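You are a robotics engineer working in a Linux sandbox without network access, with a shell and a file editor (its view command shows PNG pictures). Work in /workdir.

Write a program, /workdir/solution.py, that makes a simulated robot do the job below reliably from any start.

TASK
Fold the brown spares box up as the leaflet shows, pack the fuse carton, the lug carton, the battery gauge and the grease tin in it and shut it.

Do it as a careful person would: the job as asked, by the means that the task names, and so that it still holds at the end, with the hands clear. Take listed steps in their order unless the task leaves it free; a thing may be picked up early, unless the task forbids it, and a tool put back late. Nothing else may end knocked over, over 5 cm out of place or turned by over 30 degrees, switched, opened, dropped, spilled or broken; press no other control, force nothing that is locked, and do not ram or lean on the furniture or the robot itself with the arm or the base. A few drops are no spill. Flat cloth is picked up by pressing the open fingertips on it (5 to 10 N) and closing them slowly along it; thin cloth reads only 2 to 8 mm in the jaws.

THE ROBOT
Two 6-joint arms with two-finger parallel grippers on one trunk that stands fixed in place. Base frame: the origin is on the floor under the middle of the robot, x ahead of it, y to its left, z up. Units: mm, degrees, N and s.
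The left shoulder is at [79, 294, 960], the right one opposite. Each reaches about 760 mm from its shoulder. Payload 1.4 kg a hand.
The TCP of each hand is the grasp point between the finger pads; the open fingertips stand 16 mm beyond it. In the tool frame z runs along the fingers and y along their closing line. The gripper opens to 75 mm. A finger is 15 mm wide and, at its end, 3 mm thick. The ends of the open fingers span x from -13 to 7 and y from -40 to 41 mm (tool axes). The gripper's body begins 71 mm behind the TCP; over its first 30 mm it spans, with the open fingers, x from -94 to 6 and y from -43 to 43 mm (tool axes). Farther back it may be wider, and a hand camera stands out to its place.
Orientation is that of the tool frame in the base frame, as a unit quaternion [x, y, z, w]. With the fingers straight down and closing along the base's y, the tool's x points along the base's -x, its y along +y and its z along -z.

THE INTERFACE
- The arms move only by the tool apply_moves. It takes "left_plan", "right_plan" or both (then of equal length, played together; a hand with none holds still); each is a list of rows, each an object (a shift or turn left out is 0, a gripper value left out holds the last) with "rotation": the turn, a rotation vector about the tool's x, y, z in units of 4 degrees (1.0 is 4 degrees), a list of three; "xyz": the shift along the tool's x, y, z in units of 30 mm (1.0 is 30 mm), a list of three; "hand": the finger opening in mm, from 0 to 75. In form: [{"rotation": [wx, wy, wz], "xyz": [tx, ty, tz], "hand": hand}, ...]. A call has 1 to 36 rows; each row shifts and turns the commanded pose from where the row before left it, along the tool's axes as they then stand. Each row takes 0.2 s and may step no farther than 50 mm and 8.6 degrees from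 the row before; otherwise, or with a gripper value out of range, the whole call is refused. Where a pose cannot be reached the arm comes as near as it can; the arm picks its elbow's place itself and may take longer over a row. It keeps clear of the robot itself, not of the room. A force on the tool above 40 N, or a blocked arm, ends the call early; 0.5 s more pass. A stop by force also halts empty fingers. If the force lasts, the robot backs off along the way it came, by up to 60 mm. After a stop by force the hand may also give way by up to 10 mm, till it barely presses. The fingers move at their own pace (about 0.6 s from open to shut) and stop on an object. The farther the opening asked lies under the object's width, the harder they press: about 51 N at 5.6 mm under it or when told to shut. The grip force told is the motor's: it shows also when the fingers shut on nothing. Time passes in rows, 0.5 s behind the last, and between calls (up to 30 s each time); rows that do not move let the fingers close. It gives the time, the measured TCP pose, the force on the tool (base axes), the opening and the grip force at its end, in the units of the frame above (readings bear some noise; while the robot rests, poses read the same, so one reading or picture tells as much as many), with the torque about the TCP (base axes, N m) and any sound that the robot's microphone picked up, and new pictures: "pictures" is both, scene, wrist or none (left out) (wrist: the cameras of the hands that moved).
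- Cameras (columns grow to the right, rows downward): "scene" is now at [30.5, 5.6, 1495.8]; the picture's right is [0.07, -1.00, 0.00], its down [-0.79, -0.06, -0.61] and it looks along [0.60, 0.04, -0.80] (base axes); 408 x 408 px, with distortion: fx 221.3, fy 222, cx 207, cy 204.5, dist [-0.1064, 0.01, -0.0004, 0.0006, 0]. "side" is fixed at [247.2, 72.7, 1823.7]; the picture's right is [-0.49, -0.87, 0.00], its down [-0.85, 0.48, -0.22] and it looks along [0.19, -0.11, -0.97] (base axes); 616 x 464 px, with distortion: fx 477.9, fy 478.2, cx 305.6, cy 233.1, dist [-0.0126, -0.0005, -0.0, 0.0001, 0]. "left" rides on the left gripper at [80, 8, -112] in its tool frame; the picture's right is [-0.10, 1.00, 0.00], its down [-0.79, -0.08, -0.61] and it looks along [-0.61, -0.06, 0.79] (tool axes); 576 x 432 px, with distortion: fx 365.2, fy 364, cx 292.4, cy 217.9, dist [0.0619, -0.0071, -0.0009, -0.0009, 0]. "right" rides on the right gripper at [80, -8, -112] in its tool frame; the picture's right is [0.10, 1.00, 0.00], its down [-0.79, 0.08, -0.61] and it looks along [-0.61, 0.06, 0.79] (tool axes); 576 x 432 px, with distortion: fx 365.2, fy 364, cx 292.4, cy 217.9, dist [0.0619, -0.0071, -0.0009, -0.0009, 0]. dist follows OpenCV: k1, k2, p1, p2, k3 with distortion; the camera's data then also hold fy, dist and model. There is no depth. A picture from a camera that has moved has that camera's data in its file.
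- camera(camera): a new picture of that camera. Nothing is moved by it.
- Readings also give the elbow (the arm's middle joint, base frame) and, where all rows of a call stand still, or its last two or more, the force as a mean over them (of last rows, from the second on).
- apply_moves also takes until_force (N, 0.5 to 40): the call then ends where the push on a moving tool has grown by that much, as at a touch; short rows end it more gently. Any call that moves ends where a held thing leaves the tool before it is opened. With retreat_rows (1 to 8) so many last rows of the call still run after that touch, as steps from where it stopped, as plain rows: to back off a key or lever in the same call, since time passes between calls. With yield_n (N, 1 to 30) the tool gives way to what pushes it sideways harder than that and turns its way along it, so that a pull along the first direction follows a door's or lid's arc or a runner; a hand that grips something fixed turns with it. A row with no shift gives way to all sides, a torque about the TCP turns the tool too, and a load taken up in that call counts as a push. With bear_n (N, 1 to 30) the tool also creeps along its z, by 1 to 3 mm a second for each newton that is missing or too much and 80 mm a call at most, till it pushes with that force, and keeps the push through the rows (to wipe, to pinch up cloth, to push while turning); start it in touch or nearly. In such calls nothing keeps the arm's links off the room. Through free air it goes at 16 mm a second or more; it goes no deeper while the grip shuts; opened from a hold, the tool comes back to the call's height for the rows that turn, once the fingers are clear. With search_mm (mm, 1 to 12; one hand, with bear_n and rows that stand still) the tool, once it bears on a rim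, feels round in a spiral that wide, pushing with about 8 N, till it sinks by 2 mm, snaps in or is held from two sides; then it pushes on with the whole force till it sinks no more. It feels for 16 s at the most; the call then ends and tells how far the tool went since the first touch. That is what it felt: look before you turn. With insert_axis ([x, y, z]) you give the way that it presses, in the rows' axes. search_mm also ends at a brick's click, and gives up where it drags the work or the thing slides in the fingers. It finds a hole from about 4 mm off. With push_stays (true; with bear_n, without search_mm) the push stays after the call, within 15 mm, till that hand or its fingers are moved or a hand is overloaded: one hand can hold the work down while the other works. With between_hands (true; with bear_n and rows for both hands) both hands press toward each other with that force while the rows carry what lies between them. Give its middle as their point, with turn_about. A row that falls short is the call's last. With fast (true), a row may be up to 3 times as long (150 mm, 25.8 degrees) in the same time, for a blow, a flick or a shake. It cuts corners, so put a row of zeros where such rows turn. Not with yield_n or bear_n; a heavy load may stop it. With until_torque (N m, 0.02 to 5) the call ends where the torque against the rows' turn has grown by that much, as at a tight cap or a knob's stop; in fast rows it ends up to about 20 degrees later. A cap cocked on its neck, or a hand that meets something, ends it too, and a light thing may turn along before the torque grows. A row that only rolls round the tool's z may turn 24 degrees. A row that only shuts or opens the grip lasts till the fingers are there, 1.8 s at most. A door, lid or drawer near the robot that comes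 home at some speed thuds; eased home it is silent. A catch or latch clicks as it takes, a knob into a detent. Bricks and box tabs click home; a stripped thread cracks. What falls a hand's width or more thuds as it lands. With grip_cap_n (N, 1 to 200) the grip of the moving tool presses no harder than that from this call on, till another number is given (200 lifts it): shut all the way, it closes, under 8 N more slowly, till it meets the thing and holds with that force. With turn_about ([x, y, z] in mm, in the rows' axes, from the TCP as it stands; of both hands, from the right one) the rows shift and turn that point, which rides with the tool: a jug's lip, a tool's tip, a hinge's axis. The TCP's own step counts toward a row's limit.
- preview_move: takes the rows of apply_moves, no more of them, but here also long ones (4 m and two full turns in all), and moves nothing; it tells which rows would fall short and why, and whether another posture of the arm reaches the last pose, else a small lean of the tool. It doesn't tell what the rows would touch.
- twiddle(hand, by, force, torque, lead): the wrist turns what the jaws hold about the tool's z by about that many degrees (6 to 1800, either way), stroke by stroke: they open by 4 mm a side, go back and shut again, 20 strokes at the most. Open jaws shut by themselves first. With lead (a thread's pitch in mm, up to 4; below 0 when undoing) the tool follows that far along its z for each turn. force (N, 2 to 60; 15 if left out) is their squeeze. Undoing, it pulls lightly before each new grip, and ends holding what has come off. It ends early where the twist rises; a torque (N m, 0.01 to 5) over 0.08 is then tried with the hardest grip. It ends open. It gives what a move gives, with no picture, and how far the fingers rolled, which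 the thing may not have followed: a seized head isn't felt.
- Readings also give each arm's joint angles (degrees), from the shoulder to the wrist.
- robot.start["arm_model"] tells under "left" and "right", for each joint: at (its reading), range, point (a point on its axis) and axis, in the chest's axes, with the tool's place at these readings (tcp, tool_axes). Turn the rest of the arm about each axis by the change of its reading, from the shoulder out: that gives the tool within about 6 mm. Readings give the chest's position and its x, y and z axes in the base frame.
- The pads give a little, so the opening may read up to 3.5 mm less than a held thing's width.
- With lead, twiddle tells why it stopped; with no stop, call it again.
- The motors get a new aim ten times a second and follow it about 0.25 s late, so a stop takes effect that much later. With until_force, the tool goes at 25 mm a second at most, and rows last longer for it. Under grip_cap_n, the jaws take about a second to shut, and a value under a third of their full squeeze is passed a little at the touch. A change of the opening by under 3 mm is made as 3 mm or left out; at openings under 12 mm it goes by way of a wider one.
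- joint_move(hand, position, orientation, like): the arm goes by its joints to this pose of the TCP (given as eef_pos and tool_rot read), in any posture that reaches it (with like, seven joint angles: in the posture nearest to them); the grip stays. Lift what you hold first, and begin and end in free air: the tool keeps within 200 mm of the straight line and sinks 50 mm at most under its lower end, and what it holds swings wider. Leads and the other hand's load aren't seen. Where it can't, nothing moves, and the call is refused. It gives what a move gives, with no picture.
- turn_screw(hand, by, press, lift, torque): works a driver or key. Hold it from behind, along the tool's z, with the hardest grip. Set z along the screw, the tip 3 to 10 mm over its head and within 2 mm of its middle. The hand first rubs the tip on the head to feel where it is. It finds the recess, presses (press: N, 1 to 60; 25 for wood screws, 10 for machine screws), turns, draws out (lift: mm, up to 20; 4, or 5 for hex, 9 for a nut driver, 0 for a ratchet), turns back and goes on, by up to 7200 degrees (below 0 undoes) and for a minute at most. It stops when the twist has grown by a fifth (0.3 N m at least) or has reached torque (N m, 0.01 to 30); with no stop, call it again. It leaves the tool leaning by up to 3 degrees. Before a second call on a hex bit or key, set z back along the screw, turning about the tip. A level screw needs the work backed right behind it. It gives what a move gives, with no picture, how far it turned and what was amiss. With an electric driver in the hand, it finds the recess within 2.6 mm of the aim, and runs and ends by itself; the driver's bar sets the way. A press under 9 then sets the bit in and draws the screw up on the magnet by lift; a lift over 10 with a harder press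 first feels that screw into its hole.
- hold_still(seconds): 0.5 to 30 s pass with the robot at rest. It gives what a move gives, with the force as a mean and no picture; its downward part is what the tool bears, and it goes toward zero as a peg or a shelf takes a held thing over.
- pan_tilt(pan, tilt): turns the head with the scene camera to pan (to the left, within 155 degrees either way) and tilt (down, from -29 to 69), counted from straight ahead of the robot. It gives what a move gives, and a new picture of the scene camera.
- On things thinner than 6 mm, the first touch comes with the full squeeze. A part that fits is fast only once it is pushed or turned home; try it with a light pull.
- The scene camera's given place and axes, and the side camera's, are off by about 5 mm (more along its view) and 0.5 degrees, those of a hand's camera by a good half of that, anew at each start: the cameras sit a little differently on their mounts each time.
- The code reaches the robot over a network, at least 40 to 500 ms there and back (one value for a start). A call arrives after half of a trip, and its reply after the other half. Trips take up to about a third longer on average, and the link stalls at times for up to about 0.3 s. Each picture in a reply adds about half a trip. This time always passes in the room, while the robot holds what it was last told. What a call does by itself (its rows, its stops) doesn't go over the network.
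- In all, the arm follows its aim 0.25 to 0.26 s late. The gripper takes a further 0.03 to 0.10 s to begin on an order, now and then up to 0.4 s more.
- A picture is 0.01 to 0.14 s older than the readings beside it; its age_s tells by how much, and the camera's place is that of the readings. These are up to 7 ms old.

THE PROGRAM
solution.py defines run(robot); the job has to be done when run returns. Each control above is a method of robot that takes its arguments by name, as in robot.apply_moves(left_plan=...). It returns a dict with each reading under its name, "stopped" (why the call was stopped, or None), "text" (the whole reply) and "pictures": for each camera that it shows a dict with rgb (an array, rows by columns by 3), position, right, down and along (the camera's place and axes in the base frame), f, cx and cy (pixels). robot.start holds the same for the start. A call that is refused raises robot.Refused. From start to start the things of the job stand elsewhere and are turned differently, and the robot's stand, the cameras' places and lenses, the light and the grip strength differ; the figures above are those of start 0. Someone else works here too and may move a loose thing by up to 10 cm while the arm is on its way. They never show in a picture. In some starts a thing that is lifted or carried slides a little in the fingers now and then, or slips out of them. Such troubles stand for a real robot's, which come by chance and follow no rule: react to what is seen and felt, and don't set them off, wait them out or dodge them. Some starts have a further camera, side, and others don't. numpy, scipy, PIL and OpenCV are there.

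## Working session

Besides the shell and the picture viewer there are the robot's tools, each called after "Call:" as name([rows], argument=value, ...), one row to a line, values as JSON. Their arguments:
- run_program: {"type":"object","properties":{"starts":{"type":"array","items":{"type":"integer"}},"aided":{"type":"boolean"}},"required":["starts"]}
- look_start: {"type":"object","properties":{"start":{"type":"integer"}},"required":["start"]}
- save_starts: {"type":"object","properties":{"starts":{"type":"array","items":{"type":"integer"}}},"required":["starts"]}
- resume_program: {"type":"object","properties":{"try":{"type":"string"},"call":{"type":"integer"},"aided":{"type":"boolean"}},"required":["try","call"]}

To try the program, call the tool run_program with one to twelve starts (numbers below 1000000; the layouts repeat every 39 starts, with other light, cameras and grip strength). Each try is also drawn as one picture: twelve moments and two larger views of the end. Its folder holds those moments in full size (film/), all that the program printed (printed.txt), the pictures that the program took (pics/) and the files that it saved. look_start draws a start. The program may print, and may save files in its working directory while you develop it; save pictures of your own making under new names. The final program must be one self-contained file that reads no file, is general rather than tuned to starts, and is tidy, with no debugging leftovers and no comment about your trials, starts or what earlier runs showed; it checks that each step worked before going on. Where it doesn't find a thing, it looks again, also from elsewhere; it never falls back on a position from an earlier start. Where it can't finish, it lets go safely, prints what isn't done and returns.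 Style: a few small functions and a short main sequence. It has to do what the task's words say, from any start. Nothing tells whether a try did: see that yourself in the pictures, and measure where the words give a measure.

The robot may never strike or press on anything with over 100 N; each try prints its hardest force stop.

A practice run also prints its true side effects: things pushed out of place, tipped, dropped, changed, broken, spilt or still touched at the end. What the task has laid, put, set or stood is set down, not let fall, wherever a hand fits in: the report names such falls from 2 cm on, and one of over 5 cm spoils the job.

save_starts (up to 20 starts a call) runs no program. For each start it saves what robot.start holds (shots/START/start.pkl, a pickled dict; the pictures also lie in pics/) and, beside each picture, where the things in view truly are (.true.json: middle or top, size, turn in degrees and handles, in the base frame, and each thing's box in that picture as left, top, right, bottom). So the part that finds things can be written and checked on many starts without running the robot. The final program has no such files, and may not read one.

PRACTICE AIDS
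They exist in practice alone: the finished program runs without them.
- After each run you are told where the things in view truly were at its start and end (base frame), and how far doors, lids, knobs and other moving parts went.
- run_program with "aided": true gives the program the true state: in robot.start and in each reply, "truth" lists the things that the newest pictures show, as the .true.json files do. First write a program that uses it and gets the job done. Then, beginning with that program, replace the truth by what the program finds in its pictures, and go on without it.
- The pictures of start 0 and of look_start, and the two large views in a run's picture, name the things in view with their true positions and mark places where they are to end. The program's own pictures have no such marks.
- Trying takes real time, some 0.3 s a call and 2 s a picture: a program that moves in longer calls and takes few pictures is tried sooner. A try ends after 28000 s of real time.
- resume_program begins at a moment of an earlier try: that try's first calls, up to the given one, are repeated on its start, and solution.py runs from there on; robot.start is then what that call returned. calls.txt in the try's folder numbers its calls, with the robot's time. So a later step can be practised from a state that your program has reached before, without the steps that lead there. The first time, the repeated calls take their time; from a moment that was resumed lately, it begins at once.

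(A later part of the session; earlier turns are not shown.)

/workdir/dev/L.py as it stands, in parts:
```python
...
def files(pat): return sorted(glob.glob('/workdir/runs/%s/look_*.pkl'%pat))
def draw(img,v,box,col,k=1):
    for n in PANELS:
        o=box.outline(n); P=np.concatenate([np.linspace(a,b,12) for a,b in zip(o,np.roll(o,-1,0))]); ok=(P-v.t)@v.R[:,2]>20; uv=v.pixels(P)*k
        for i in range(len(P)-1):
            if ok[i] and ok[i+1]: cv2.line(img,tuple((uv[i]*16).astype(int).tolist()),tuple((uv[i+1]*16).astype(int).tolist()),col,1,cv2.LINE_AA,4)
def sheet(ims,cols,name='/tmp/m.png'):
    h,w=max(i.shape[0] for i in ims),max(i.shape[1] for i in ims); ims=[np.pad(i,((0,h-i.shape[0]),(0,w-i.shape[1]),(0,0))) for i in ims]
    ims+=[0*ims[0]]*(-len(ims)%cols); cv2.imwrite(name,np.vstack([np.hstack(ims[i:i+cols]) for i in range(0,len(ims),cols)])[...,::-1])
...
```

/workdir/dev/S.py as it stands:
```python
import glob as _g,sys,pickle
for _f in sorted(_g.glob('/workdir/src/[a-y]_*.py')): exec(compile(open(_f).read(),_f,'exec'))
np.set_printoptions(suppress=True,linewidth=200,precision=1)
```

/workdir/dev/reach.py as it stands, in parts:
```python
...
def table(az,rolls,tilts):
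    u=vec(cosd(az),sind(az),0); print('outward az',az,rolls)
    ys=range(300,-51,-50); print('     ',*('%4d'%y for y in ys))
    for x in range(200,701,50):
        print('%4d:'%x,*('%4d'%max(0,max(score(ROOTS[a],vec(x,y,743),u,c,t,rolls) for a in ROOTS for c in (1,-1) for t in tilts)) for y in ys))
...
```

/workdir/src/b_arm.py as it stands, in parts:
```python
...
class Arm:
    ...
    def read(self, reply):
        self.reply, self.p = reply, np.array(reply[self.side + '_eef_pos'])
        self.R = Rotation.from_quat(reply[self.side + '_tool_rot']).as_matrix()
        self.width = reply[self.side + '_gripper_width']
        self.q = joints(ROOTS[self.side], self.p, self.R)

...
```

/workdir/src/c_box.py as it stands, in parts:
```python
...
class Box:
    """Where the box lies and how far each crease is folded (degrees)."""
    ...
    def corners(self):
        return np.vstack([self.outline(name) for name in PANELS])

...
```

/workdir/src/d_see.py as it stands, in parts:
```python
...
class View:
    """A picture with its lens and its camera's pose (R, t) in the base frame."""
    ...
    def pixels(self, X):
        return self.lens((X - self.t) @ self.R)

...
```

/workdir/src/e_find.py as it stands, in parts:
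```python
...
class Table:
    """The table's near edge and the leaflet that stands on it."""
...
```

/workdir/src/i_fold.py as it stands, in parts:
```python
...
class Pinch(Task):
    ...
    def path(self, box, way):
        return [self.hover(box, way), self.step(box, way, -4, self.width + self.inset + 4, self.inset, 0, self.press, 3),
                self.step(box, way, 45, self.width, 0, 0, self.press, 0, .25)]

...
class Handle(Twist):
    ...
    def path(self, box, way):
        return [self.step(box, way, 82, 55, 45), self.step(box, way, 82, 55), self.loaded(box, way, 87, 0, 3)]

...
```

```bash
cd /workdir && cat src/k_items.py src/l_pack.py src/m_work.py dev/common.py dev/t14.py
```

```text
# ---------------------------------------------------------------- the items
# name: length, width and height; its place in the box (x, y, yaw)

ITEMS = {'fuse carton': ((70, 45, 18), (-43, -19, 90)), 'lug carton': ((65, 48, 20), (43, -21, 90)),
         'battery gauge': ((58, 42, 20), (-41, 45, 0)), 'grease tin': ((50, 50, 19), (43, 43, 90))}


def likeness(view, name, pixel):
    """From -3 to 3: how much each pixel has an item's colour; lettering is filled in."""
    red, green, blue = np.moveaxis(view.rgb / (view.rgb.sum(2, keepdims=True) + 30), 2, 0)
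    lime = 2 * green - red - blue - .045
    like = {'fuse carton': (red - green - .17) / .11, 'grease tin': least(lime / .04, (red - green - .015) / .025),
            'lug carton': least(lime / .05, (green - red + .01) / .03),
            'battery gauge': np.log(62 / (view.rgb.max(2) + 4)) / .35}[name]
    like, letters = (like + 0 * view.brown).clip(-3, 3).astype(np.float32), np.ones((int(3 / pixel) + 5 | 1,) * 2)
    return np.maximum(like, cv2.morphologyEx(np.nan_to_num(like, nan=-3), cv2.MORPH_CLOSE, letters))


class Item:
    """A thing to pack, and where it lies."""

    def __init__(self, name, x, y, yaw, floor=TABLE):
        self.name, self.floor, self.size = name, floor, vec(*ITEMS[name][0])
        self.x, self.y, self.yaw = self.place = vec(x, y, yaw)
        self.round = self.size[0] == self.size[1]

    def rim(self):
        """Points round the item's outline, and the way out at each."""
        if self.round:
            out = turned(np.arange(0, 360, 10)[:, None] * EZ)[..., 0]
            return out * self.size[0] / 2, out
        out = np.repeat([EX, EY, -EX, -EY], 9, axis=0)
        return (out + cross(EZ, out) * np.tile(np.linspace(-.85, .85, 9), 4)[:, None]) * self.size / 2, out

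    def balls(self):
        rim, out = self.rim()
        return with_radii(placed(self.place[None], rim - 9 * out)[0] + (self.floor + 11) * EZ, 11)

    def fitted(self, view, reach, turn=90):
        """The item where its outline best fits a picture, within a reach of this place, and how well (0 to 1)."""
        pixel, turn = norm(view.t - (self.x, self.y, self.floor)) / view.f[0], 0 if self.round else turn
        like, (rim, out), best = likeness(view, self.name, pixel), self.rim(), self.place
        for part in (1, .3, .1, .03):
            steps = np.linspace(-part, part, 13 if part == 1 else 7)
            tried = best + np.array(list(itertools.product(reach * steps, reach * steps, np.unique(turn * steps))))
            P, n = placed(tried, rim) + self.floor * EZ, placed(tried, out, True)
            P[..., 2] += self.size[2] * (dot(view.t - P, n) < 0)
            d = max(pixel, reach * part / 6, 1)
            inner, near_in, near_out, outer = (sample(like, view.pixels(P + k * d * n)) for k in (-1.3, -.5, .5, 1.3))
            fit = least(inner + .7, (inner - outer) / 1.3, .8).clip(-.3) + .2 * (near_in - near_out).clip(-1, 1)
            score = np.nan_to_num(fit, nan=.3).mean(1)
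            best = tried[score.argmax()]
        return Item(self.name, *best, self.floor), score.max()

    def width(self, turn):
        return self.size[int(turn % 180 == 0)]

    def turns(self, width=None):
        """The hand's turns against the item at which the jaws can take it, or take it across this width."""
        return [turn for turn in range(0, 360, 30 if self.round else 90)
                if self.width(turn) < 66 and width in (None, self.width(turn))]

    def grasp(self, way, spare=0, up=0):
        """The hand about the item: turned against it, tilted about the closing line, and wider by spare."""
        turn, tilt = way
        R = turned((self.yaw + turn) * EZ) @ turned(tilt * EY) @ DOWN
        contact = vec(self.x, self.y, self.floor + 11.5 + 4 * abs(sind(tilt)) + up)
        return Step(contact - R @ vec(-1, 0, 9), R, min(75, self.width(turn) + spare))


def spot_item(view, name, allowed):
    """The best place for an item anywhere on these cells of the table, and how well it fits there."""
    like = np.nan_to_num(sample(likeness(view, name, (view.t[2] - TABLE) / view.f[0]), view.pixels(GRID + 14 * EZ)) + .3).clip(0, 1)
    like = cv2.morphologyEx(like, cv2.MORPH_CLOSE, np.ones((7, 7)))
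    score = (2 * cv2.blur(like, (11, 11)) - 1.5 * cv2.blur(like, (27, 27))) * allowed
    found = []
    for _ in range(5):
        i, j = np.unravel_index(score.argmax(), score.shape)
        found.append(Item(name, *GRID[i, j, :2], 0).fitted(view, 18))
        score[max(i - 12, 0):i + 13, max(j - 12, 0):j + 13] = 0
    return max(found, key=lambda option: option[1])
def other_items(world, item):
    return np.array([other.balls() for other in world.items.values() if other.name != item.name])


def grasp_rooms(world, item, ways):
    """The room that each arm has to take or set down an item in each of these ways."""
    steps = stack([stack([item.grasp(way, 24, up) for up in (0, 75)]) for way in ways])
    others, hands = other_items(world, item), hand_balls(*steps.parts[:3])
    fixed = 3 * np.minimum(world.box.gap(hands, world.box.flat()), gap(hands, others) + 2)
    return np.array([np.minimum(fixed, arm_room(world, arm, steps, items=others)).min(-1) for arm in world.arms])


def pick(world, arm, name, ways):
    """Take an item in the best of these ways, and lift it; gives the way."""
    for _ in range(4):
        item = world.items[name]
        rooms = grasp_rooms(world, item, ways)[world.arms.index(arm)]
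        if rooms.max() < 0:
            break
        way = ways[rooms.argmax()]
        travel(world, arm, item.grasp(way, 40, 75))
        seen = world.look_at(arm, item)
        if norm((seen.place - item.place) * (1, 1, .5)) < 20:
            arm.go(seen.grasp(way, 24, 25), pace=15)
            arm.go(seen.grasp(way, 24), pace=5)
            arm.grip = 22
            arm.wait(7)
            arm.go(seen.grasp(way, 0, 75), pace=10)
            check_grip(arm, item, way)
            del world.items[name]
            return way
    raise Trouble('the %s could not be picked up' % name)


def check_grip(arm, item, way):
    if abs(arm.width + 1 - item.width(way[0])) > 5:
        raise Trouble('the %s is not in the fingers' % item.name)


def held_shift(world, arm, item, way):
    """How far a carried item has slid from the middle of the jaws."""
    check_grip(arm, item, way)
    shift = arm.pose().p - item.grasp(way).p
    held = Item(item.name, *(item.place + shift * (1, 1, 0)), item.floor + shift[2])
    seen, fit = held.fitted(HandView(arm), 14, 6)
    along = turned((item.yaw + way[0]) * EZ)[:, 0]
    print(' held', (seen.place - held.place).round(), '%.2f' % fit, arm.width, end='')
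    return along * ((seen.place - held.place) @ along) * (fit > .42)


def set_down(arm, item, way, slid):
    """Lower a held item till it stands, and let go."""
    item = Item(item.name, *(item.place - slid), item.floor)
    arm.go(item.grasp(way, 0, 75), item.grasp(way, 0, 28), pace=12)
    arm.go(item.grasp(way, 0, -2), pace=4)
    check_grip(arm, item, way)
    standing = arm.pose().p[2] < arm.step.p[2] + 12
    if standing:
        arm.grip = 0
        arm.go(item.grasp(way, 10), pace=3)
        arm.wait(2)
    arm.go(item.grasp(way, 10, 30), item.grasp(way, 10, 75), pace=12)
    return standing


class Pack(Task):
    """Carry an item to its place in the box."""
    touches, TILTS = ['base'], (0, 15, -15, 30, -30)

    def __init__(self, world, name, after):
        self.world, self.name, self.after = world, name, after
        self.item = self.berth(Box(0, 0, 0))
        self.ways = [(.2 * abs(tilt), (turn - self.item.yaw, tilt)) for turn in (90, 270) for tilt in self.TILTS]

    def __str__(self):
        return 'packing the ' + self.name

    def done(self, box):
        return self.name in self.world.packed

    def berth(self, box):
        x, y, yaw = ITEMS[self.name][1]
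        return Item(self.name, *box.at(x, y)[:2], box.yaw + yaw, TABLE + 2 * HALF)

    def path(self, box, way):
        return [self.berth(box).grasp(way, 10, up) for up in (75, 30, 0)]

    def picks(self, way):
        return [(turn, way[1]) for turn in self.item.turns(self.item.width(way[0]))]

    def limits(self):
        item = self.world.items[self.name]
        return np.transpose([grasp_rooms(self.world, item, self.picks(way)).max(1) for _, way in self.ways])

    def awkward(self, item):
        return grasp_rooms(self.world, item, self.picks(self.ways[0][1])).max() < AMPLE

    def do(self, world, arm, way, _):
        pick(world, arm, self.name, self.picks(way))
        travel(world, arm, self.path(world.box, way)[0], 25)
        for _ in range(3):
            berth = self.berth(world.look(arm))
            if set_down(arm, berth, way, held_shift(world, arm, berth, way)):
                break
        else:
            raise Trouble('the %s does not go into the box' % self.name)
        arm.go(berth.grasp(way, 40, 75))
        seen, fit = berth.fitted(HandView(arm), 20, 20)
        print(' packed', ((seen.place - berth.place) @ world.box.R).round(), '%.2f' % fit, end='')
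        if fit > .42:
            world.packed.add(self.name)


def set_aside(world, arm, ways, there, way):
    pick(world, arm, there.name, ways)
    travel(world, arm, there.grasp(way, 0, 75), 25)
    set_down(arm, there, way, ZERO)
    park(world, arm)


def drawing_near(world, item):
    """A move that draws an item toward an arm and away from the box, or None."""
    top, root = vec(item.x, item.y, TABLE + item.size[2]), ROOTS['left' if item.y > world.box.y else 'right']
    shifts, others = 80 * turned(np.arange(0, 360, 20)[:, None] * EZ)[..., 0], other_items(world, item)
    ends = with_radii(top + shifts, 40)[:, None]
    merit = least(world.box.gap(ends), gap(ends, others) + 50, top[0] + shifts[:, 0] - world.table.edge, 110)
    shift = shifts[np.argmax(merit - norm(top + shifts - root).clip(480))]
    grip = best_tow(world, top[None], shift, others)
    return grip and partial(tow, world, *grip, shift)


def clearing(world, item, path):
    """A move that takes an item within easy reach and out of the way of the box on this path, or None."""
    ways = [(turn, tilt) for turn in item.turns() for tilt in (0, 15, -15, 30, -30, 45, -45)]
    rooms = grasp_rooms(world, item, ways)
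    if rooms.max() < ENOUGH:
        return drawing_near(world, item)
    i, k = np.unravel_index((rooms - [.3 * abs(tilt) for _, tilt in ways] + 99 * (rooms >= ENOUGH)).argmax(), rooms.shape)
    arm, ways = world.arms[i], [(turn, ways[k][1]) for turn in item.turns(item.width(ways[k][0]))]
    spots = GRID[::8, ::8][world.free[::8, ::8]]
    clear = world.box.moved(0, 0, 0).gap(unplaced(path, with_radii(spots, 46)[None])[:, :, None]).min(0)
    merit = np.minimum(clear, 150) + .3 * abs(spots[:, 1]) - abs(norm((spots - arm.root)[:, :2]) - 380)
    for spot in [spots[k] for k in np.argsort(-merit) if clear[k] > 55][:15]:
        for yaw in range(0, 180, 30):
            there = Item(item.name, *spot[:2], yaw)
            room = grasp_rooms(world, there, ways)[i]
            if room.max() > AMPLE and not Pack(world, item.name, []).awkward(there):
                return partial(set_aside, world, arm, ways, there, ways[room.argmax()])


def all_tasks(world):
    turns = (120, .15), (135, .2), (148, .3), (155, 1)
    lifts = [Pinch(('side', s), 48, 35, 24) for s in (1, -1)]
    sides = [Wall(lift.name, 85, [lift], turns) for lift in lifts]
    top = TopPinch('top', 53.3, 20, 24)
    ears = [Ear((name, s), 78, sides + first) for name, first in (('front ear', [top]), ('back ear', [])) for s in (1, -1)]
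    front = Roll(ears[:2])
    starts = [Pinch(name, 39.2, 35, 15, [front]) for name in (('wing', 1), ('wing', -1), 'flap')]
    wings = [Wall(start.name, 82, [start], turns) for start in starts[:2]]
    lift = Lift(ears + starts + wings)
    back = Raise([lift])
    packs = [Pack(world, name, [back]) for name in ITEMS]
    return lifts + sides + [top] + ears + [front] + starts + wings + [lift, back] + packs + [Shut(packs)]
# ---------------------------------------------------------------- the job

class World:
    """The robot, and what it knows of the things before it."""

    def __init__(self, robot):
        self.robot, self.arms = robot, [Arm(robot, side) for side in ROOTS]
        for arm in self.arms:
            arm.pair = self.arms
        self.gains = self.table = self.box = None
        self.items, self.packed, self.heading, self.changes, self.rng = {}, set(), [], {}, np.random.default_rng(0)

    def other(self, arm):
        return self.arms[arm is self.arms[0]]

    def view(self, arm=None):
        """A new picture of a hand's camera, or else the head's, with the arms blanked out."""
        view = HandView(arm) if arm else View(shoot(self.robot, 'scene'), self.gains)
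        view.table_edge = self.table.edge
        for other in self.arms:
            if other is not arm:
                view.hide(other.balls(other.pose()))
        return view

    def look(self, arm):
        """The box's place as a hand close to it sees it."""
        raised = {name: 2 for name, angle in self.box.angles.items() if abs(angle) > 3}
        seen = fit_box([self.view(arm)], self.box, (2.5, .6), (1, .2), raised, (24, 16, 10, 6, 4, 3))
        if agrees(seen):
            self.box = self.box.moved(*seen.place)
        elif not agrees(fit_box([self.view()], self.box, (1, .3), (1, .1), reaches=(2, 2))):
            raise Trouble('the box is not where it was')
        return self.box

    def look_at(self, arm, item):
        """Where a loose item lies, as the hand over it sees it."""
        view = HandView(arm)
        seen, fit = item.fitted(view, 24, 45)
        if fit < .7:
            seen, fit = spot_item(view, item.name, norm(GRID[..., :2] - item.place[:2]) < 150)
        print(' look_at', (seen.place - item.place).round(), '%.2f' % fit, end='')
        if fit < .55:
            raise Trouble('the %s is not where it was' % item.name)
        self.items[item.name] = seen = Item(item.name, seen.x, seen.y, item.yaw + wrap(2 * (seen.yaw - item.yaw)) / 2 * (not item.round))
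        return seen

    def item_balls(self):
        return np.array([(item.x, item.y, TABLE - 8, 46) for item in self.items.values()]).reshape(-1, 4)


def go_home(world):
    """From the start's posture, straight to where the arms are parked."""
    paths = {arm: np.linspace(arm.angles(arm.step), arm.angles(arm.home), 9)[1:] for arm in world.arms}
    play({arm: [Step(*chain(arm.root, q)[:2], 75) for q in path] for arm, path in paths.items()}, 32)


def let_go(world):
    """Open the hands, lift them clear and park them."""
    for arm in world.arms:
        if norm(arm.step.p - arm.home.p) > 10:
            arm.grip = 0
            arm.go(arm.step.but(opening=min(75, arm.width + 16 * (arm.width > 1))))
            arm.go(arm.step.back(50).but(20 * EZ))
    park(world, *world.arms)


def perform(world, task, i, k, hold):
    arm, holder = world.arms[i], world.arms[1 - i]
    world.heading, world.changes, task.tried = [], task.result, task.tried + ((i, k),)
    if hold:
        press_down(world, holder, hold)
    task.do(world, arm, task.ways[k][1], hold)
    world.box = world.box.bent(task.result)
    park(world, arm)
    if holder.step.force.any():
        lift_off(holder)
    park(world, holder)


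def moves(world, tasks):
    """What could be done next, best first: a task that is due, or moving a thing so that one can be done."""
    due, start = [task for task in tasks if task.ready(world.box)], vec(*world.box.place)
    for task in due:
        plan = best_plan(world, world.box, task, ENOUGH)
        yield plan and partial(perform, world, task, *plan)
    for task in due:
        if isinstance(task, Pack) and task.awkward(world.items[task.name]):
            yield clearing(world, world.items[task.name], start[None])
    places = np.array([*world.heading, *open_places(world)])
    goals = itertools.tee(itertools.chain(world.heading, itertools.islice(good_places(world, tasks, places), 14)))
    for legs, goal in ((legs, goal) for legs, some in zip((2, 3), goals) for goal in some):
        leg = first_leg(world, goal, places, legs)
        if leg:
            blocking = list(itertools.compress(world.items.values(), slide_rooms(world, start, leg[0][None])[1][0]))
            world.heading = [goal] if blocking or (leg[0] != goal).any() else []
            yield clearing(world, blocking[0], slide_paths(world, start, leg[0][None], 7)[0]) if blocking else leg[1]


def advance(world, tasks):
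    move = next(filter(None, moves(world, tasks)), None)
    if not move:
        raise Trouble('the arms cannot reach for ' + str(tasks[0]))
    note(world, move)
    move()


def work(world, tasks):
    for _ in range(110):
        world.survey()
        pending = [task for task in tasks if not task.done(world.box)]
        if not pending:
            return
        try:
            advance(world, pending)
        except Trouble as trouble:
            print(' again:', trouble, end='')
            let_go(world)
    raise Trouble('%s did not work' % pending[0])
import pickle,os,time
np.set_printoptions(suppress=True,linewidth=200,precision=1)
SHORT={'inner wall':'iw','wall top':'wt','front wall':'fw','right front ear':'rfe','left front ear':'lfe','right back ear':'rbe','left back ear':'lbe','right side':'rs','left side':'ls','back wall':'bw','lid':'lid','lid flap':'flap','right lid wing':'rw','left lid wing':'lw'}
KEY={'iw':'inner','wt':'top','fw':'front','rfe':('front ear',1),'lfe':('front ear',-1),'rbe':('back ear',1),'lbe':('back ear',-1),'rs':('side',1),'ls':('side',-1),'bw':'back','lid':'lid','flap':'flap','rw':('wing',1),'lw':('wing',-1)}
ITEM_NAMES=('fuse carton','lug carton','battery gauge','grease tin')
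def things(o):
    t=o.get('truth'); t=t if isinstance(t,list) else t['things']
    return {x['name'].replace('brown spares box','').strip():x for x in t}
LAST={}; SEEN={}
class Spot:
    def __init__(s,x,y,yaw): s.x,s.y,s.yaw=x,y,yaw
def true_box():
    T=LAST; return Box(*T['']['centre'][:2],T['']['yaw'],{KEY[v]:T[k]['now'] for k,v in SHORT.items() if k in T})
def true_items(w):
    b=true_box(); w.packed={n for n in ITEM_NAMES if n in LAST and (abs((vec(*LAST[n]['centre'])-b.t)@b.R)[:2]<(85,62)).all()}
    w.items={n:Item(n,*LAST[n]['centre'][:2],LAST[n]['yaw']) for n in ITEM_NAMES if n in LAST and n not in w.packed}
PLACE=[ZERO]
def report(tag='',full=False):
    T=LAST; now={v:round(T[k]['now']) for k,v in SHORT.items() if k in T}; p=vec(*T['']['centre'][:2],T['']['yaw'])
    ch=[f"{v}={a}" for v,a in now.items() if abs(a-SEEN.get(v,0))>1.5 or full and a]; SEEN.update({v:a for v,a in now.items() if abs(a-SEEN.get(v,0))>1.5})
    if norm((p-PLACE[0])*(1,1,2))>3 or full: ch.insert(0,'%d,%d,%d'%tuple(p)); PLACE[0]=p
    print(' %s[%s%s]'%(tag,' '.join(ch),' tilt%s'%T['']['tilt'] if T['']['tilt'] else ''),end='')
def show(world,tag='',cam=None,full=False):
    world.robot.camera(camera=cam or ('side' if world.side else 'scene')); report(tag,full); return true_box()
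def packed_view(view):
    pic=view.pic
    return dict(pic={**pic,'rgb':cv2.imencode('.png',pic['rgb'])[1]},R=view.start[0],t=view.start[1],hidden=np.packbits(np.isnan(view.brown)),gains=view.gains,side=view.side)
def keep(world,kind,views,old,**more):
    b=true_box(); old=old or b
    pickle.dump(dict(kind=kind,views=[packed_view(v) for v in views],prior=(old.place,old.angles),true=(b.place,b.angles),changes=world.changes,
        items={n:(LAST[n]['centre'],LAST[n]['yaw']) for n in ITEM_NAMES if n in LAST},doing=getattr(world,'doing',''),table=world.table.__dict__,**more),open('look_%04d.pkl'%world.robot.n,'wb'))
def extra(o,n=150):
    return ' | '.join(l for l in o['text'].split('\n') if not l.startswith(('time','left_','right_','chest','head','left joints','right joints','stops so far')))[:n]
def say(arm,box,tag=''):
    s=arm.pose(); print(tag,arm.side[0],'tip',(s.tip()-box.t)@box.R,'err',(s.tip()-arm.step.tip())@box.R,turn_of(s.R@arm.step.R.T)@box.R,'w %.1f'%arm.width,'g%.0f'%arm.reply[arm.side+'_gripper_force'],extra(arm.reply),end='')
def describe(world,move):
    f,a=move.func,move.args
    if f is perform:
        _,task,i,k,h=a; arm,way=world.arms[i],task.ways[k][1]; return 'DO %s %s %s %s'%(task,arm.side[0],np.hstack(way).round().astype(int),'' if h is None else ((h.tip()-world.box.t)@world.box.R).round())
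    if f is slide: return 'SLIDE %s %s %s'%(a[2].side[0],a[1].name[1],a[-1][-1].round())
    if f is tow: return 'TOW %s %s %s'%(a[1].side[0],a[2].tip().round(),a[3].round())
    return 'ASIDE %s %s'%(a[3].name,a[3].place)
def note(world,move):
    world.doing=describe(world,move); print('\n%d t%.0f'%(world.robot.n,max(a.reply['time'] for a in world.arms)),world.doing,end='')
    if getattr(world,'auto',None): save(world)
def near_yaw(b,old): return b.moved(b.x,b.y,old.yaw+wrap(b.yaw-old.yaw)) if old else b
class TrueWorld(World):
    def view(s,arm=None):
        v=World.view(s,arm); v.pic=s.robot.pic; v.start=v.R,v.t; v.gains=arm.gains if arm else s.gains; v.side=arm and arm.side; s.shot.append(v); return v
    def look(s,arm):
        s.shot=[]; old=s.box
        try: return World.look(s,arm)
        finally: keep(s,'look',s.shot,old); d=(s.box.t-true_box().t)@s.box.R; print(' L%d,%d%s'%(round(d[0]),round(d[1]),'?'*(len(s.shot)-1)),end='')
    def survey(s):
        s.shot=[]; old=s.__dict__.get('box'); [s.view(a) for a in s.arms]; v=s.view(); keep(s,'survey',s.shot,old)
        s.free=free_cells(v,s.table); report(); s.box=near_yaw(true_box(),old); true_items(s); return s.box
def setup(robot,fresh=False):
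    w=TrueWorld(robot); w.side='side' in robot.start['pictures']; w.auto=True; go_home(w)
    pic=shoot(robot,'scene'); w.gains=white_balance(pic); w.table=Table(View(pic,w.gains))
    for a in w.arms: a.gains=white_balance(shoot(robot,a.side))
    w.survey(); print('table',w.table.edge,w.table.foot,'%.2f'%w.table.score)
    f='/workdir/dev/cal/%s.pkl'%os.getcwd().split('start')[-1]
    if fresh or not os.path.exists(f):
        for a in w.arms:
            sightings,m=calibrate(w,a); E=[]
            for v,R,t,W in sightings:
                Q,p=v.modelled(); Qm,tm=v.mounted(); tip=(TIP-tm)@Qm
                E.append(np.r_[p+Q@tip-(t+R@tip),turn_of(Q@R.T)])
            print(a.side,len(sightings),'%.2f'%m,'off',a.offset,'mount',a.mount,a.root-ROOTS[a.side],'res',np.median(np.abs(E),0)*1.5)
        pickle.dump([(a.offset,a.flex,a.mount,a.droop,a.root) for a in w.arms],open(f,'wb'))
    for a,k in zip(w.arms,pickle.load(open(f,'rb'))): a.offset,a.flex,a.mount,a.droop,a.root=k; a.step=a.pose(); a.go(a.home)
    return w
class Counted:
    def __init__(s,r): s.r=r; s.n=0; s.bad=0; s.start=r.start; s.Refused=r.Refused
    def __getattr__(s,k):
        f=getattr(s.r,k)
        def g(**kw):
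            s.n+=1; o=f(**kw)
            if k=='camera':
                s.pic=o['pictures'][kw['camera']]
                if o.get('truth'): s.fresh=things(o); LAST.update(s.fresh)
            if o.get('stopped') or (k!='preview_move' and 'out of reach' in o.get('text','')) or 'leant' in o.get('text',''):
                left='left the tool' in (o.get('stopped') or ''); print(' ~' if left else ' !!%d %s'%(s.n,extra(o,150).replace('approached as far as the arm can','').replace('the force on the tool passed its limit at','').replace('(the readings are from after the stop)','').split('; the comm')[0]),end=''); s.bad+=not left; assert s.bad<15
            for sound in ('click','thud','crack'):
                if sound in o.get('text',''): print(' *'+sound,end='')
            return o
        return g
def save(world,name=None):
    r=world.robot; d=[{k:(v.parts if isinstance(v,Step) else v) for k,v in a.__dict__.items() if k not in('robot','path','pair')} for a in world.arms]
    for x in d: x['reply']={k:v for k,v in x['reply'].items() if k!='pictures'}
    T=world.table; os.makedirs('/workdir/dev/ck',exist_ok=True)
    pickle.dump((d,dict(LAST),r.n,T.__dict__,world.gains,world.side),open('/workdir/dev/ck/%s_%d.pkl'%(os.path.basename(os.getcwd()).replace('_start','s'),r.n),'wb'))
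    if name: print('CHECKPOINT',name,os.path.basename(os.getcwd()),r.n)
def restore(robot,name):
    d,last,n,T,gains,side=pickle.load(open('/workdir/dev/ck/%s.pkl'%name,'rb')); LAST.update(last); robot.n=n
    w=TrueWorld.__new__(TrueWorld); w.robot=robot; w.arms=[]; w.heading=[]; w.changes={}; w.rng=np.random.default_rng(n); w.gains=gains; w.side=side; w.auto=True; w.table=Table.__new__(Table); w.table.__dict__.update(T)
    for x in d:
        a=Arm.__new__(Arm); a.__dict__.update(x); a.robot=robot; a.step=Step(*x['step']); a.home=Step(*x['home']); a.parked=a.balls(a.home,HAND_OUTLINE)[2:]; w.arms.append(a); a.pair=w.arms
    w.survey(); return w
def run(robot):
    try: trial(Counted(robot))
    except Exception:
        import traceback; traceback.print_exc(file=__import__('sys').stdout)
    print('\n'*2500)
def trial(robot):
    w=setup(robot,True); tasks=all_tasks(w); count=[0]
    def limited(world,move,f=note):
        f(world,move); count[0]+=move.func is not perform
        assert count[0]<22 and (move.func is not perform or len(move.args[1].tried)<(8 if isinstance(move.args[1],Pinch) else 2))
    globals()['note']=limited
    work(w,tasks); print(); show(w,'end',full=True)
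```

```bash
cd /workdir && dev/q 068 6 230 | tail -42; ls runs/068_start6/ | head -5; ls runs/068_start6/pics | tail -30; cat dev/L.py; cat dev/mont.py
```

```text
197 t480 P top r [ 0 -1] L-1,0 []
211 t505 P right side r [24 -1] L2,0 []
225 t533 P top r [24 -1] L0,0 [367,-1,-13 rs=31]
239 t559 P right side r [24 -1] L2,0 []
253 t587 P top r [ 0 -1] L-1,0 [rs=64]
267 t613 F right side r [118 0 -15 1] L1,-3 [357,-5,-12 rfe=-30]
282 t668 F right side r [118 30 -15 1] L1,-3 [353,-5,-12 rbe=-30 rs=89]
297 t725 P top r [24 -1] L-1,0 [wt=8]
311 t750 P top r [ 0 -1] L0,0 [iw=2 wt=13]
325 t775 F right front ear r [ 123 -108 75 1] [-60 170 3.] L1,-1 L1,-1 [371,6,-14 rfe=85 lw=2]
347 t845 ASIDE grease tin [ 416 -448 0.] look_at [ 0 -1 0.] 0.91 [rbe=-20 rs=92]
363 t895 F right back ear l [123 108 -75 -1] [ 60 -100 3.] L0,-1 L1,-2 []
385 t964 F right back ear l [123 108 -75 -1] [ -60 -100 3.] L1,2 L1,1? again: the fingers missed the right back ear [rbe=86]
404 t997 SLIDE r -1 [440 -75 15.] L1,0 [438,-75,15 ls=87]
416 t1032 F left front ear r [-123 -108 -75 1] [ 60 170 3.] L0,0 L1,0 [426,-51,20 lfe=70]
439 t1107 F left front ear r [-122 -112 -90 1] [ 60 110 3.] L-1,-1 L-1,0 [lfe=86]
460 t1166 F left back ear r [-123 116 105 -1] [ 60 170 3.] L0,-1 L1,0 [lbe=-31]
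482 t1239 F left back ear r [-123 116 105 -1] [ 60 170 3.] L-1,0 L-1,0? again: the fingers missed the left back ear [lbe=84]
501 t1275 rolling the front wall over r [ 0 -1 0] [-25 62 3.] L-1,-2 L-3,-1 *click [iw=98 wt=81 fw=90 rfe=90 lfe=90 ls=91]
522 t1329 P right wing l [0 1] L0,0 [rs=90 rw=23]
537 t1356 P right wing l [-15 1] L0,0 [rw=38]
551 t1380 P left wing l [-15 -1] L-1,-3 [lw=22]
565 t1407 P left wing l [ 0 -1] L0,-3 [lw=37]
579 t1434 P flap l [-15 1] L1,0 [flap=19]
593 t1458 P flap l [0 1] L1,-1 [flap=35]
607 t1482 F right wing l [111 211 0 -1] L0,0 [432,-46,21 rw=92]
622 t1535 SLIDE r -1 [ 520 -183 36.] L2,1 [519,-187,36]
634 t1572 P flap r [0 1] L0,-1 [flap=62]
648 t1599 F left wing l [-111 211 -15 1] L-1,-1 [507,-194,35 lw=92]
663 t1656 SLIDE r -1 [440 17 -10.] L1,0 [437,17,-10]
675 t1691 raising the lid l [ 0 287 30 -1] [0 0 3.] L-1,0 L0,0 [lbe=88 bw=25 flap=53]
696 t1747 SLIDE l -1 [420 50 20.] L1,-1 [415,53,20 rbe=88 bw=23]
708 t1779 raising the back wall l [ 0 1 -15] [ 0 -22 3.] L-1,0 L1,1 [rbe=90 lbe=90 bw=40 lid=8]
724 t1821 packing the lug carton l [180 -15] look_at [0 1 0.] 0.89 L0,0 held [1 2 0.] 0.35 47.5 packed [-2 2 -0.] 0.83 []
745 t1864 packing the grease tin r [180 15] look_at [-3 -2 0.] 1.00 L1,-1 held [ 1 -1 0.] 0.68 48.8 packed [-1 -1 0.] 0.98 []
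766 t1911 ASIDE fuse carton [288 608 120.] look_at [ 1 1 -0.] 0.93 []
783 t1951 packing the fuse carton l [180 0] look_at [-2 2 -0.] 0.75 L-1,0 held [-1 -1 0.] 0.71 44.6 packed [0 0 0.] 0.99 []
804 t1998 ASIDE battery gauge [ 416 -448 60.] look_at [ 3 -3 0.] 0.77 []
820 t2030 packing the battery gauge r [ 90 -15] look_at [-4 -1 1.] 0.67 L0,1 held [-1 -8 5.] 0.47 57.4 packed [ 9 -28 10.] 0.41 [412,56,18 lbe=88 bw=38]
841 t2074 shutting the lid l [25 1 15] [-48 -20 22.] L0,0 L-1,1 z72 z72 z73 z73 z74 z74 z75 z75 z76 z77 [398,99,22 rbe=88 lbe=90 bw=47 lid=53]
871 t2140 shutting the lid l [ 0 1 15] [ 48 -20 22.] L-1,-1 L-1,0 z49 [rbe=92 bw=38 lid=40 flap=47]
AssertionError
calls.txt
film
film.png
look_0007.pkl
look_0067.pkl
871_right.json
871_right.png
878_right.json
878_right.png
880_left.json
880_left.png
881_right.json
881_right.png
882_scene.json
882_scene.png
884_right.json
884_right.png
888_left.json
888_left.png
910_left.json
910_left.png
911_right.json
911_right.png
912_scene.json
912_scene.png
914_right.json
914_right.png
918_left.json
918_left.png
930_left.json
930_left.png
931_right.json
931_right.png
932_scene.json
932_scene.png
exec(open('/workdir/dev/S.py').read()); import glob,time
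def load(f):
    d=pickle.load(open(f,'rb')); pic=dict(d['pic']); pic['rgb']=cv2.imdecode(pic['rgb'],1); v=View(pic,d['gains']); v.R,v.t=d['R'],d['t']
    v.brown[np.unpackbits(d['hidden'])[:v.brown.size].reshape(v.brown.shape)>0]=np.nan
    d['raw']=pic['rgb']; d['view']=v; d['file']=f; d['tb']=Box(*d['true'][0],d['true'][1]); d['pb']=Box(*d['prior'][0],d['prior'][1]); return d
def files(pat): return sorted(glob.glob('/workdir/runs/%s/look_*.pkl'%pat))
def draw(img,v,box,col,k=1):
    for n in PANELS:
        o=box.outline(n); P=np.concatenate([np.linspace(a,b,12) for a,b in zip(o,np.roll(o,-1,0))]); ok=(P-v.t)@v.R[:,2]>20; uv=v.pixels(P)*k
        for i in range(len(P)-1):
            if ok[i] and ok[i+1]: cv2.line(img,tuple((uv[i]*16).astype(int).tolist()),tuple((uv[i+1]*16).astype(int).tolist()),col,1,cv2.LINE_AA,4)
def sheet(ims,cols,name='/tmp/m.png'):
    h,w=max(i.shape[0] for i in ims),max(i.shape[1] for i in ims); ims=[np.pad(i,((0,h-i.shape[0]),(0,w-i.shape[1]),(0,0))) for i in ims]
    ims+=[0*ims[0]]*(-len(ims)%cols); cv2.imwrite(name,np.vstack([np.hstack(ims[i:i+cols]) for i in range(0,len(ims),cols)])[...,::-1])
def marks(d,v,g,reach=3,k=1):
    img=np.clip(d['raw']*d['gains']*1.3,0,255).astype(np.uint8); img=cv2.resize(img,None,fx=k,fy=k,interpolation=cv2.INTER_CUBIC); e=Edges(v,g,reach); P=g.edges()[0]; c,o=g.contours(v.t,v.table_edge)
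    for m,col in ((c,(255,0,0)),(o,(255,0,255))):
        for u_,w_ in v.pixels(P[m&((P-v.t)@v.R[:,2]>30)]): cv2.circle(img,(int((u_+.5)*k),int((w_+.5)*k)),1,col,-1)
    for (u_,w_),wt in zip(e.seen,e.weight): cv2.circle(img,(int((u_+.5)*k),int((w_+.5)*k)),1,(0,255,0) if wt==1 else (0,255,255),-1)
    return img
import sys,glob,cv2,numpy as np,os
# mont.py run cam first last step cols [y0 y1 x0 x1] [scale]
a=sys.argv[1:]
run=sorted(glob.glob('/workdir/runs/*'))[-1] if a[0]=='-' else glob.glob(f'/workdir/runs/{a[0]}*')[0]
fs=sorted(glob.glob(f'{run}/pics/*_{a[1]}.png'))
fs=[fs[int(i)] for i in a[2].split(',')] if ',' in a[2] else fs[slice(*[int(x) if x else None for x in a[2].split(':')])]
cols=int(a[3]); ims=[]
for f in fs:
    im=cv2.imread(f)
    if len(a)>7: im=im[int(a[4]):int(a[5]),int(a[6]):int(a[7])]
    sc=float(a[-1]) if len(a) in (5,9) else 1
    im=cv2.resize(im,None,fx=sc,fy=sc,interpolation=cv2.INTER_CUBIC if sc>1 else cv2.INTER_AREA); cv2.putText(im,os.path.basename(f)[:-4],(2,12),0,.45,(0,255,255),1); ims.append(im)
h=max(i.shape[0] for i in ims);w=max(i.shape[1] for i in ims)
ims=[cv2.copyMakeBorder(i,0,h-i.shape[0],0,w-i.shape[1],0) for i in ims]
while len(ims)%cols: ims.append(ims[0]*0)
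cv2.imwrite('/tmp/m.png',np.vstack([np.hstack(ims[i:i+cols]) for i in range(0,len(ims),cols)]))
```

```bash
cd /workdir && python3 - <<'E'
import cv2,numpy as np,glob,os
R='runs/068_start6/pics/'
print(sorted(os.listdir(R))[-70::2])
print(os.listdir('runs/068_start6/film'))
fs=['849_right','850_right','851_right','878_right','880_left','881_right','888_left','910_left','911_right']
ims=[]
for f in sorted(glob.glob(R+'8[4-9]*png')+glob.glob(R+'9*png')):
    if 'scene' in f: continue
    im=cv2.imread(f); cv2.putText(im,os.path.basename(f)[:-4],(2,14),0,.6,(0,255,255),1); ims.append(cv2.resize(im,None,fx=.75,fy=.75,interpolation=cv2.INTER_AREA))
ims=ims[-12:]
cv2.imwrite('/tmp/m.png',np.vstack([np.hstack(ims[i:i+4]) for i in range(0,12,4)]))
E
```

```text
['805_left.json', '806_right.json', '807_scene.json', '809_left.json', '822_left.json', '823_right.json', '824_scene.json', '826_left.json', '833_left.json', '834_left.json', '841_left.json', '843_left.json', '844_right.json', '845_scene.json', '847_right.json', '859_left.json', '860_right.json', '861_scene.json', '863_right.json', '870_right.json', '871_right.json', '878_right.json', '880_left.json', '881_right.json', '882_scene.json', '884_right.json', '888_left.json', '910_left.json', '911_right.json', '912_scene.json', '914_right.json', '918_left.json', '930_left.json', '931_right.json', '932_scene.json']
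['06_1380s.png', '09_1911s.png', '08_1747s.png', '11_2198s.png', '07_1482s.png', '02_383s.png', '01_119s.png', '04_964s.png', '03_613s.png', '00_0s.png', '05_1232s.png', '10_2141s.png']
```

View /tmp/m.png

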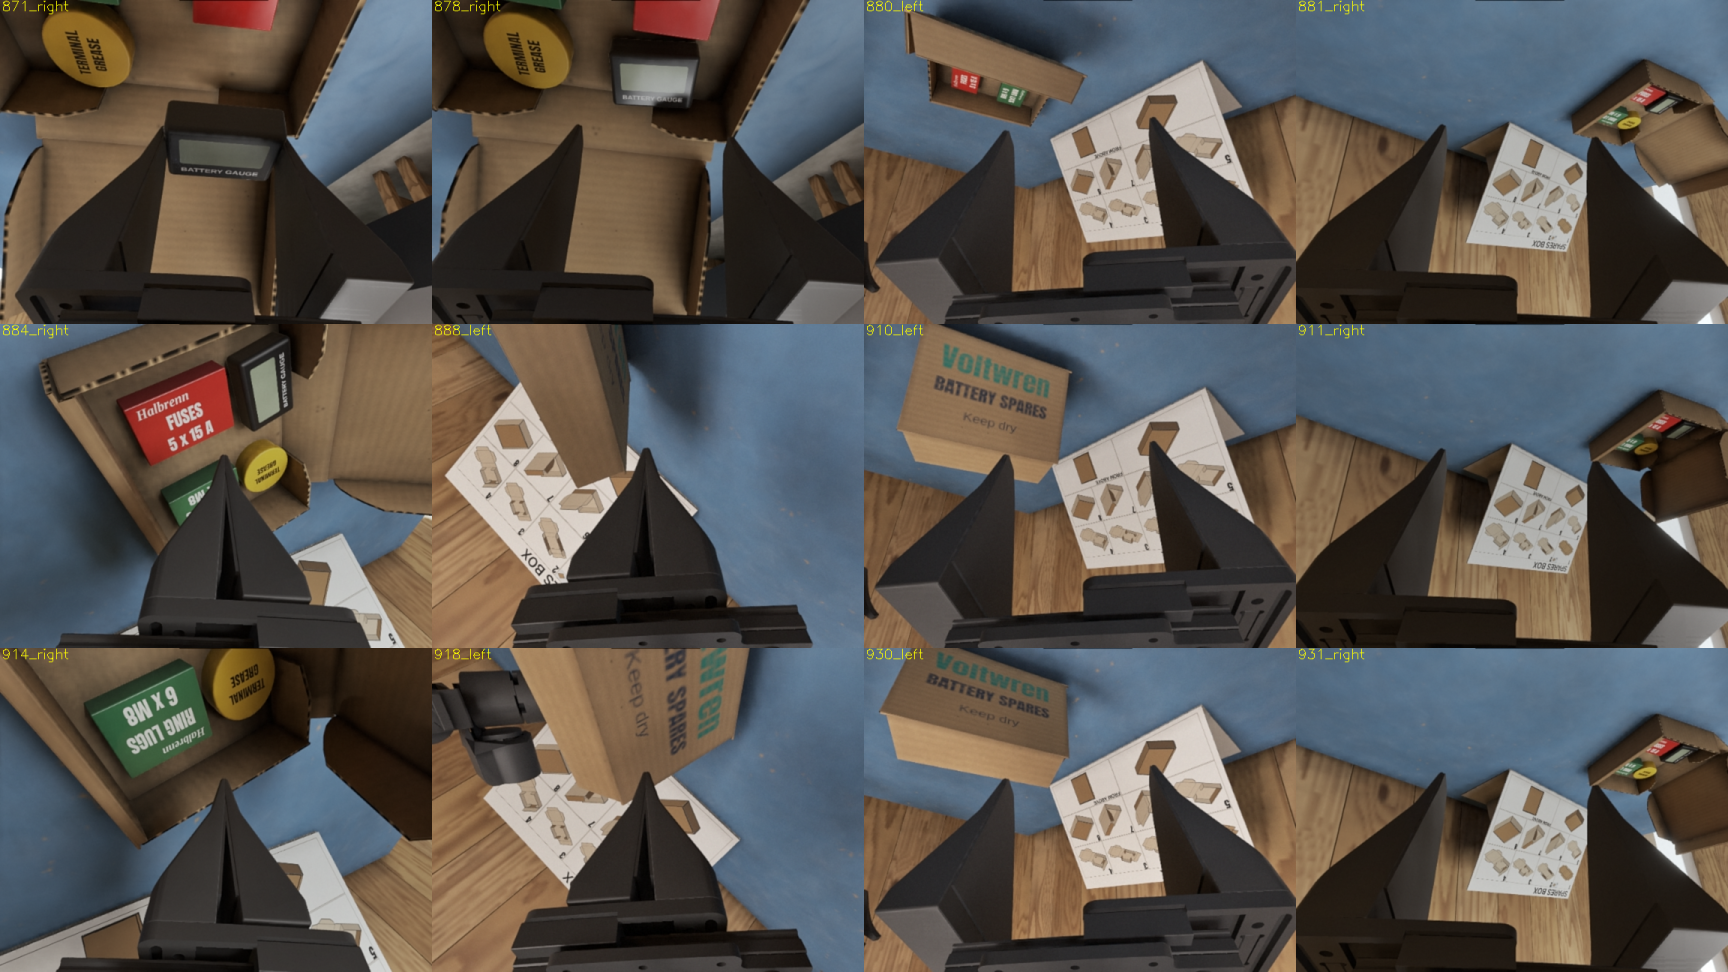

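```bash
cd /workdir && cat dev/S.py dev/ed.py && cat > dev/M.py <<'E'
exec(open('/workdir/dev/L.py').read())
def unpack(x,table=None):
    pic=dict(x['pic']); pic['rgb']=cv2.imdecode(pic['rgb'],1); v=View(pic,x['gains']); v.R,v.t=x['R'],x['t']; v.raw=pic['rgb']; v.gains=x['gains']; v.side=x['side']
    m=np.unpackbits(x['hidden'])[:v.brown.size].reshape(v.brown.shape)>0; v.brown[m]=np.nan
    if not x['side']: v.rgb[m]=np.nan
    if table: v.table_edge=table.edge
    return v
def load(f,views=True):
    d=pickle.load(open(f,'rb')); T=Table.__new__(Table); T.__dict__.update(d['table']); d['T']=T
    if views: d['V']=[unpack(x,T) for x in d['views']]
    d['file']=f; d['tb']=Box(*d['true'][0],d['true'][1]); d['pb']=Box(*d['prior'][0],d['prior'][1]); return d
def surveys(pat): return [f for f in files(pat) if pickle.load(open(f,'rb'))['kind']=='survey']
def pict(v,box=None,k=1,crop=None):
    img=np.clip(v.raw*v.gains*1.3,0,255).astype(np.uint8); img[np.isnan(v.brown)]//=2; img=cv2.resize(img,None,fx=k,fy=k,interpolation=cv2.INTER_CUBIC)
    for b,c in zip(box or (),((0,255,0),(255,0,0))): draw(img,v,b,c,k)
    if crop:
        uv=v.pixels(box[0].corners())*k; c=((uv.min(0)+uv.max(0))/2).astype(int); u0=np.clip(c[0]-crop[0]//2,0,max(0,img.shape[1]-crop[0])); v0=np.clip(c[1]-crop[1]//2,0,max(0,img.shape[0]-crop[1])); img=img[v0:v0+crop[1],u0:u0+crop[0]]
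    return img
SH={'inner':'iw','top':'wt','front':'fw',('front ear',1):'rfe',('front ear',-1):'lfe',('back ear',1):'rbe',('back ear',-1):'lbe',('side',1):'rs',('side',-1):'ls','back':'bw','lid':'lid','flap':'flap',('wing',1):'rw',('wing',-1):'lw','base':'base'}
E
cat > /tmp/a.py <<'E'
exec(open('/workdir/dev/M.py').read())
for r in sorted(glob.glob('/workdir/runs/068*')):
    fs=surveys(r.split('/')[-1]); print(r,len(fs))
fs=surveys('068_start6'); ims=[]
for f in [fs[i] for i in (3,14,19,27)]:
    d=load(f); print(f,d['doing'],d['changes'])
    ims+=[pict(d['V'][0],[d['tb']]),pict(d['V'][1],[d['tb']]),pict(d['V'][2],[d['tb']],2,(576,432))]
sheet(ims,3)
E
OMP_NUM_THREADS=1 python3 /tmp/a.py
```

```text
import glob as _g,sys,pickle
for _f in sorted(_g.glob('/workdir/src/[a-y]_*.py')): exec(compile(open(_f).read(),_f,'exec'))
np.set_printoptions(suppress=True,linewidth=200,precision=1)
def sub(f,a,b,n=1):
    p='/workdir/src/'+f if '/' not in f else '/workdir/'+f
    s=open(p).read(); assert a in s,(f,a); assert n==0 or s.count(a)==1,(f,a,s.count(a)); open(p,'w').write(s.replace(a,b))
def cut(f,a,b,new):
    p='/workdir/src/'+f if '/' not in f else '/workdir/'+f
    s=open(p).read(); i=s.index(a); j=s.index(b,i) if b else len(s); open(p,'w').write(s[:i]+new+s[j:])
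/workdir/runs/068_start0 24
/workdir/runs/068_start1 22
/workdir/runs/068_start12 24
/workdir/runs/068_start16 29
/workdir/runs/068_start3 21
/workdir/runs/068_start5 21
/workdir/runs/068_start6 52
/workdir/runs/068_start9 27
/workdir/runs/068_start6/look_0095.pkl DO lifting the left side r [0 1]  {('side', -1): 35}
/workdir/runs/068_start6/look_0253.pkl DO lifting the right side r [24 -1]  {('side', 1): 35}
/workdir/runs/068_start6/look_0325.pkl DO lifting the top r [ 0 -1]  {'top': 20}
/workdir/runs/068_start6/look_0482.pkl DO folding the left back ear r [-123  116  105   -1] [ 60. 170.   3.] {('back ear', -1): 87}
```

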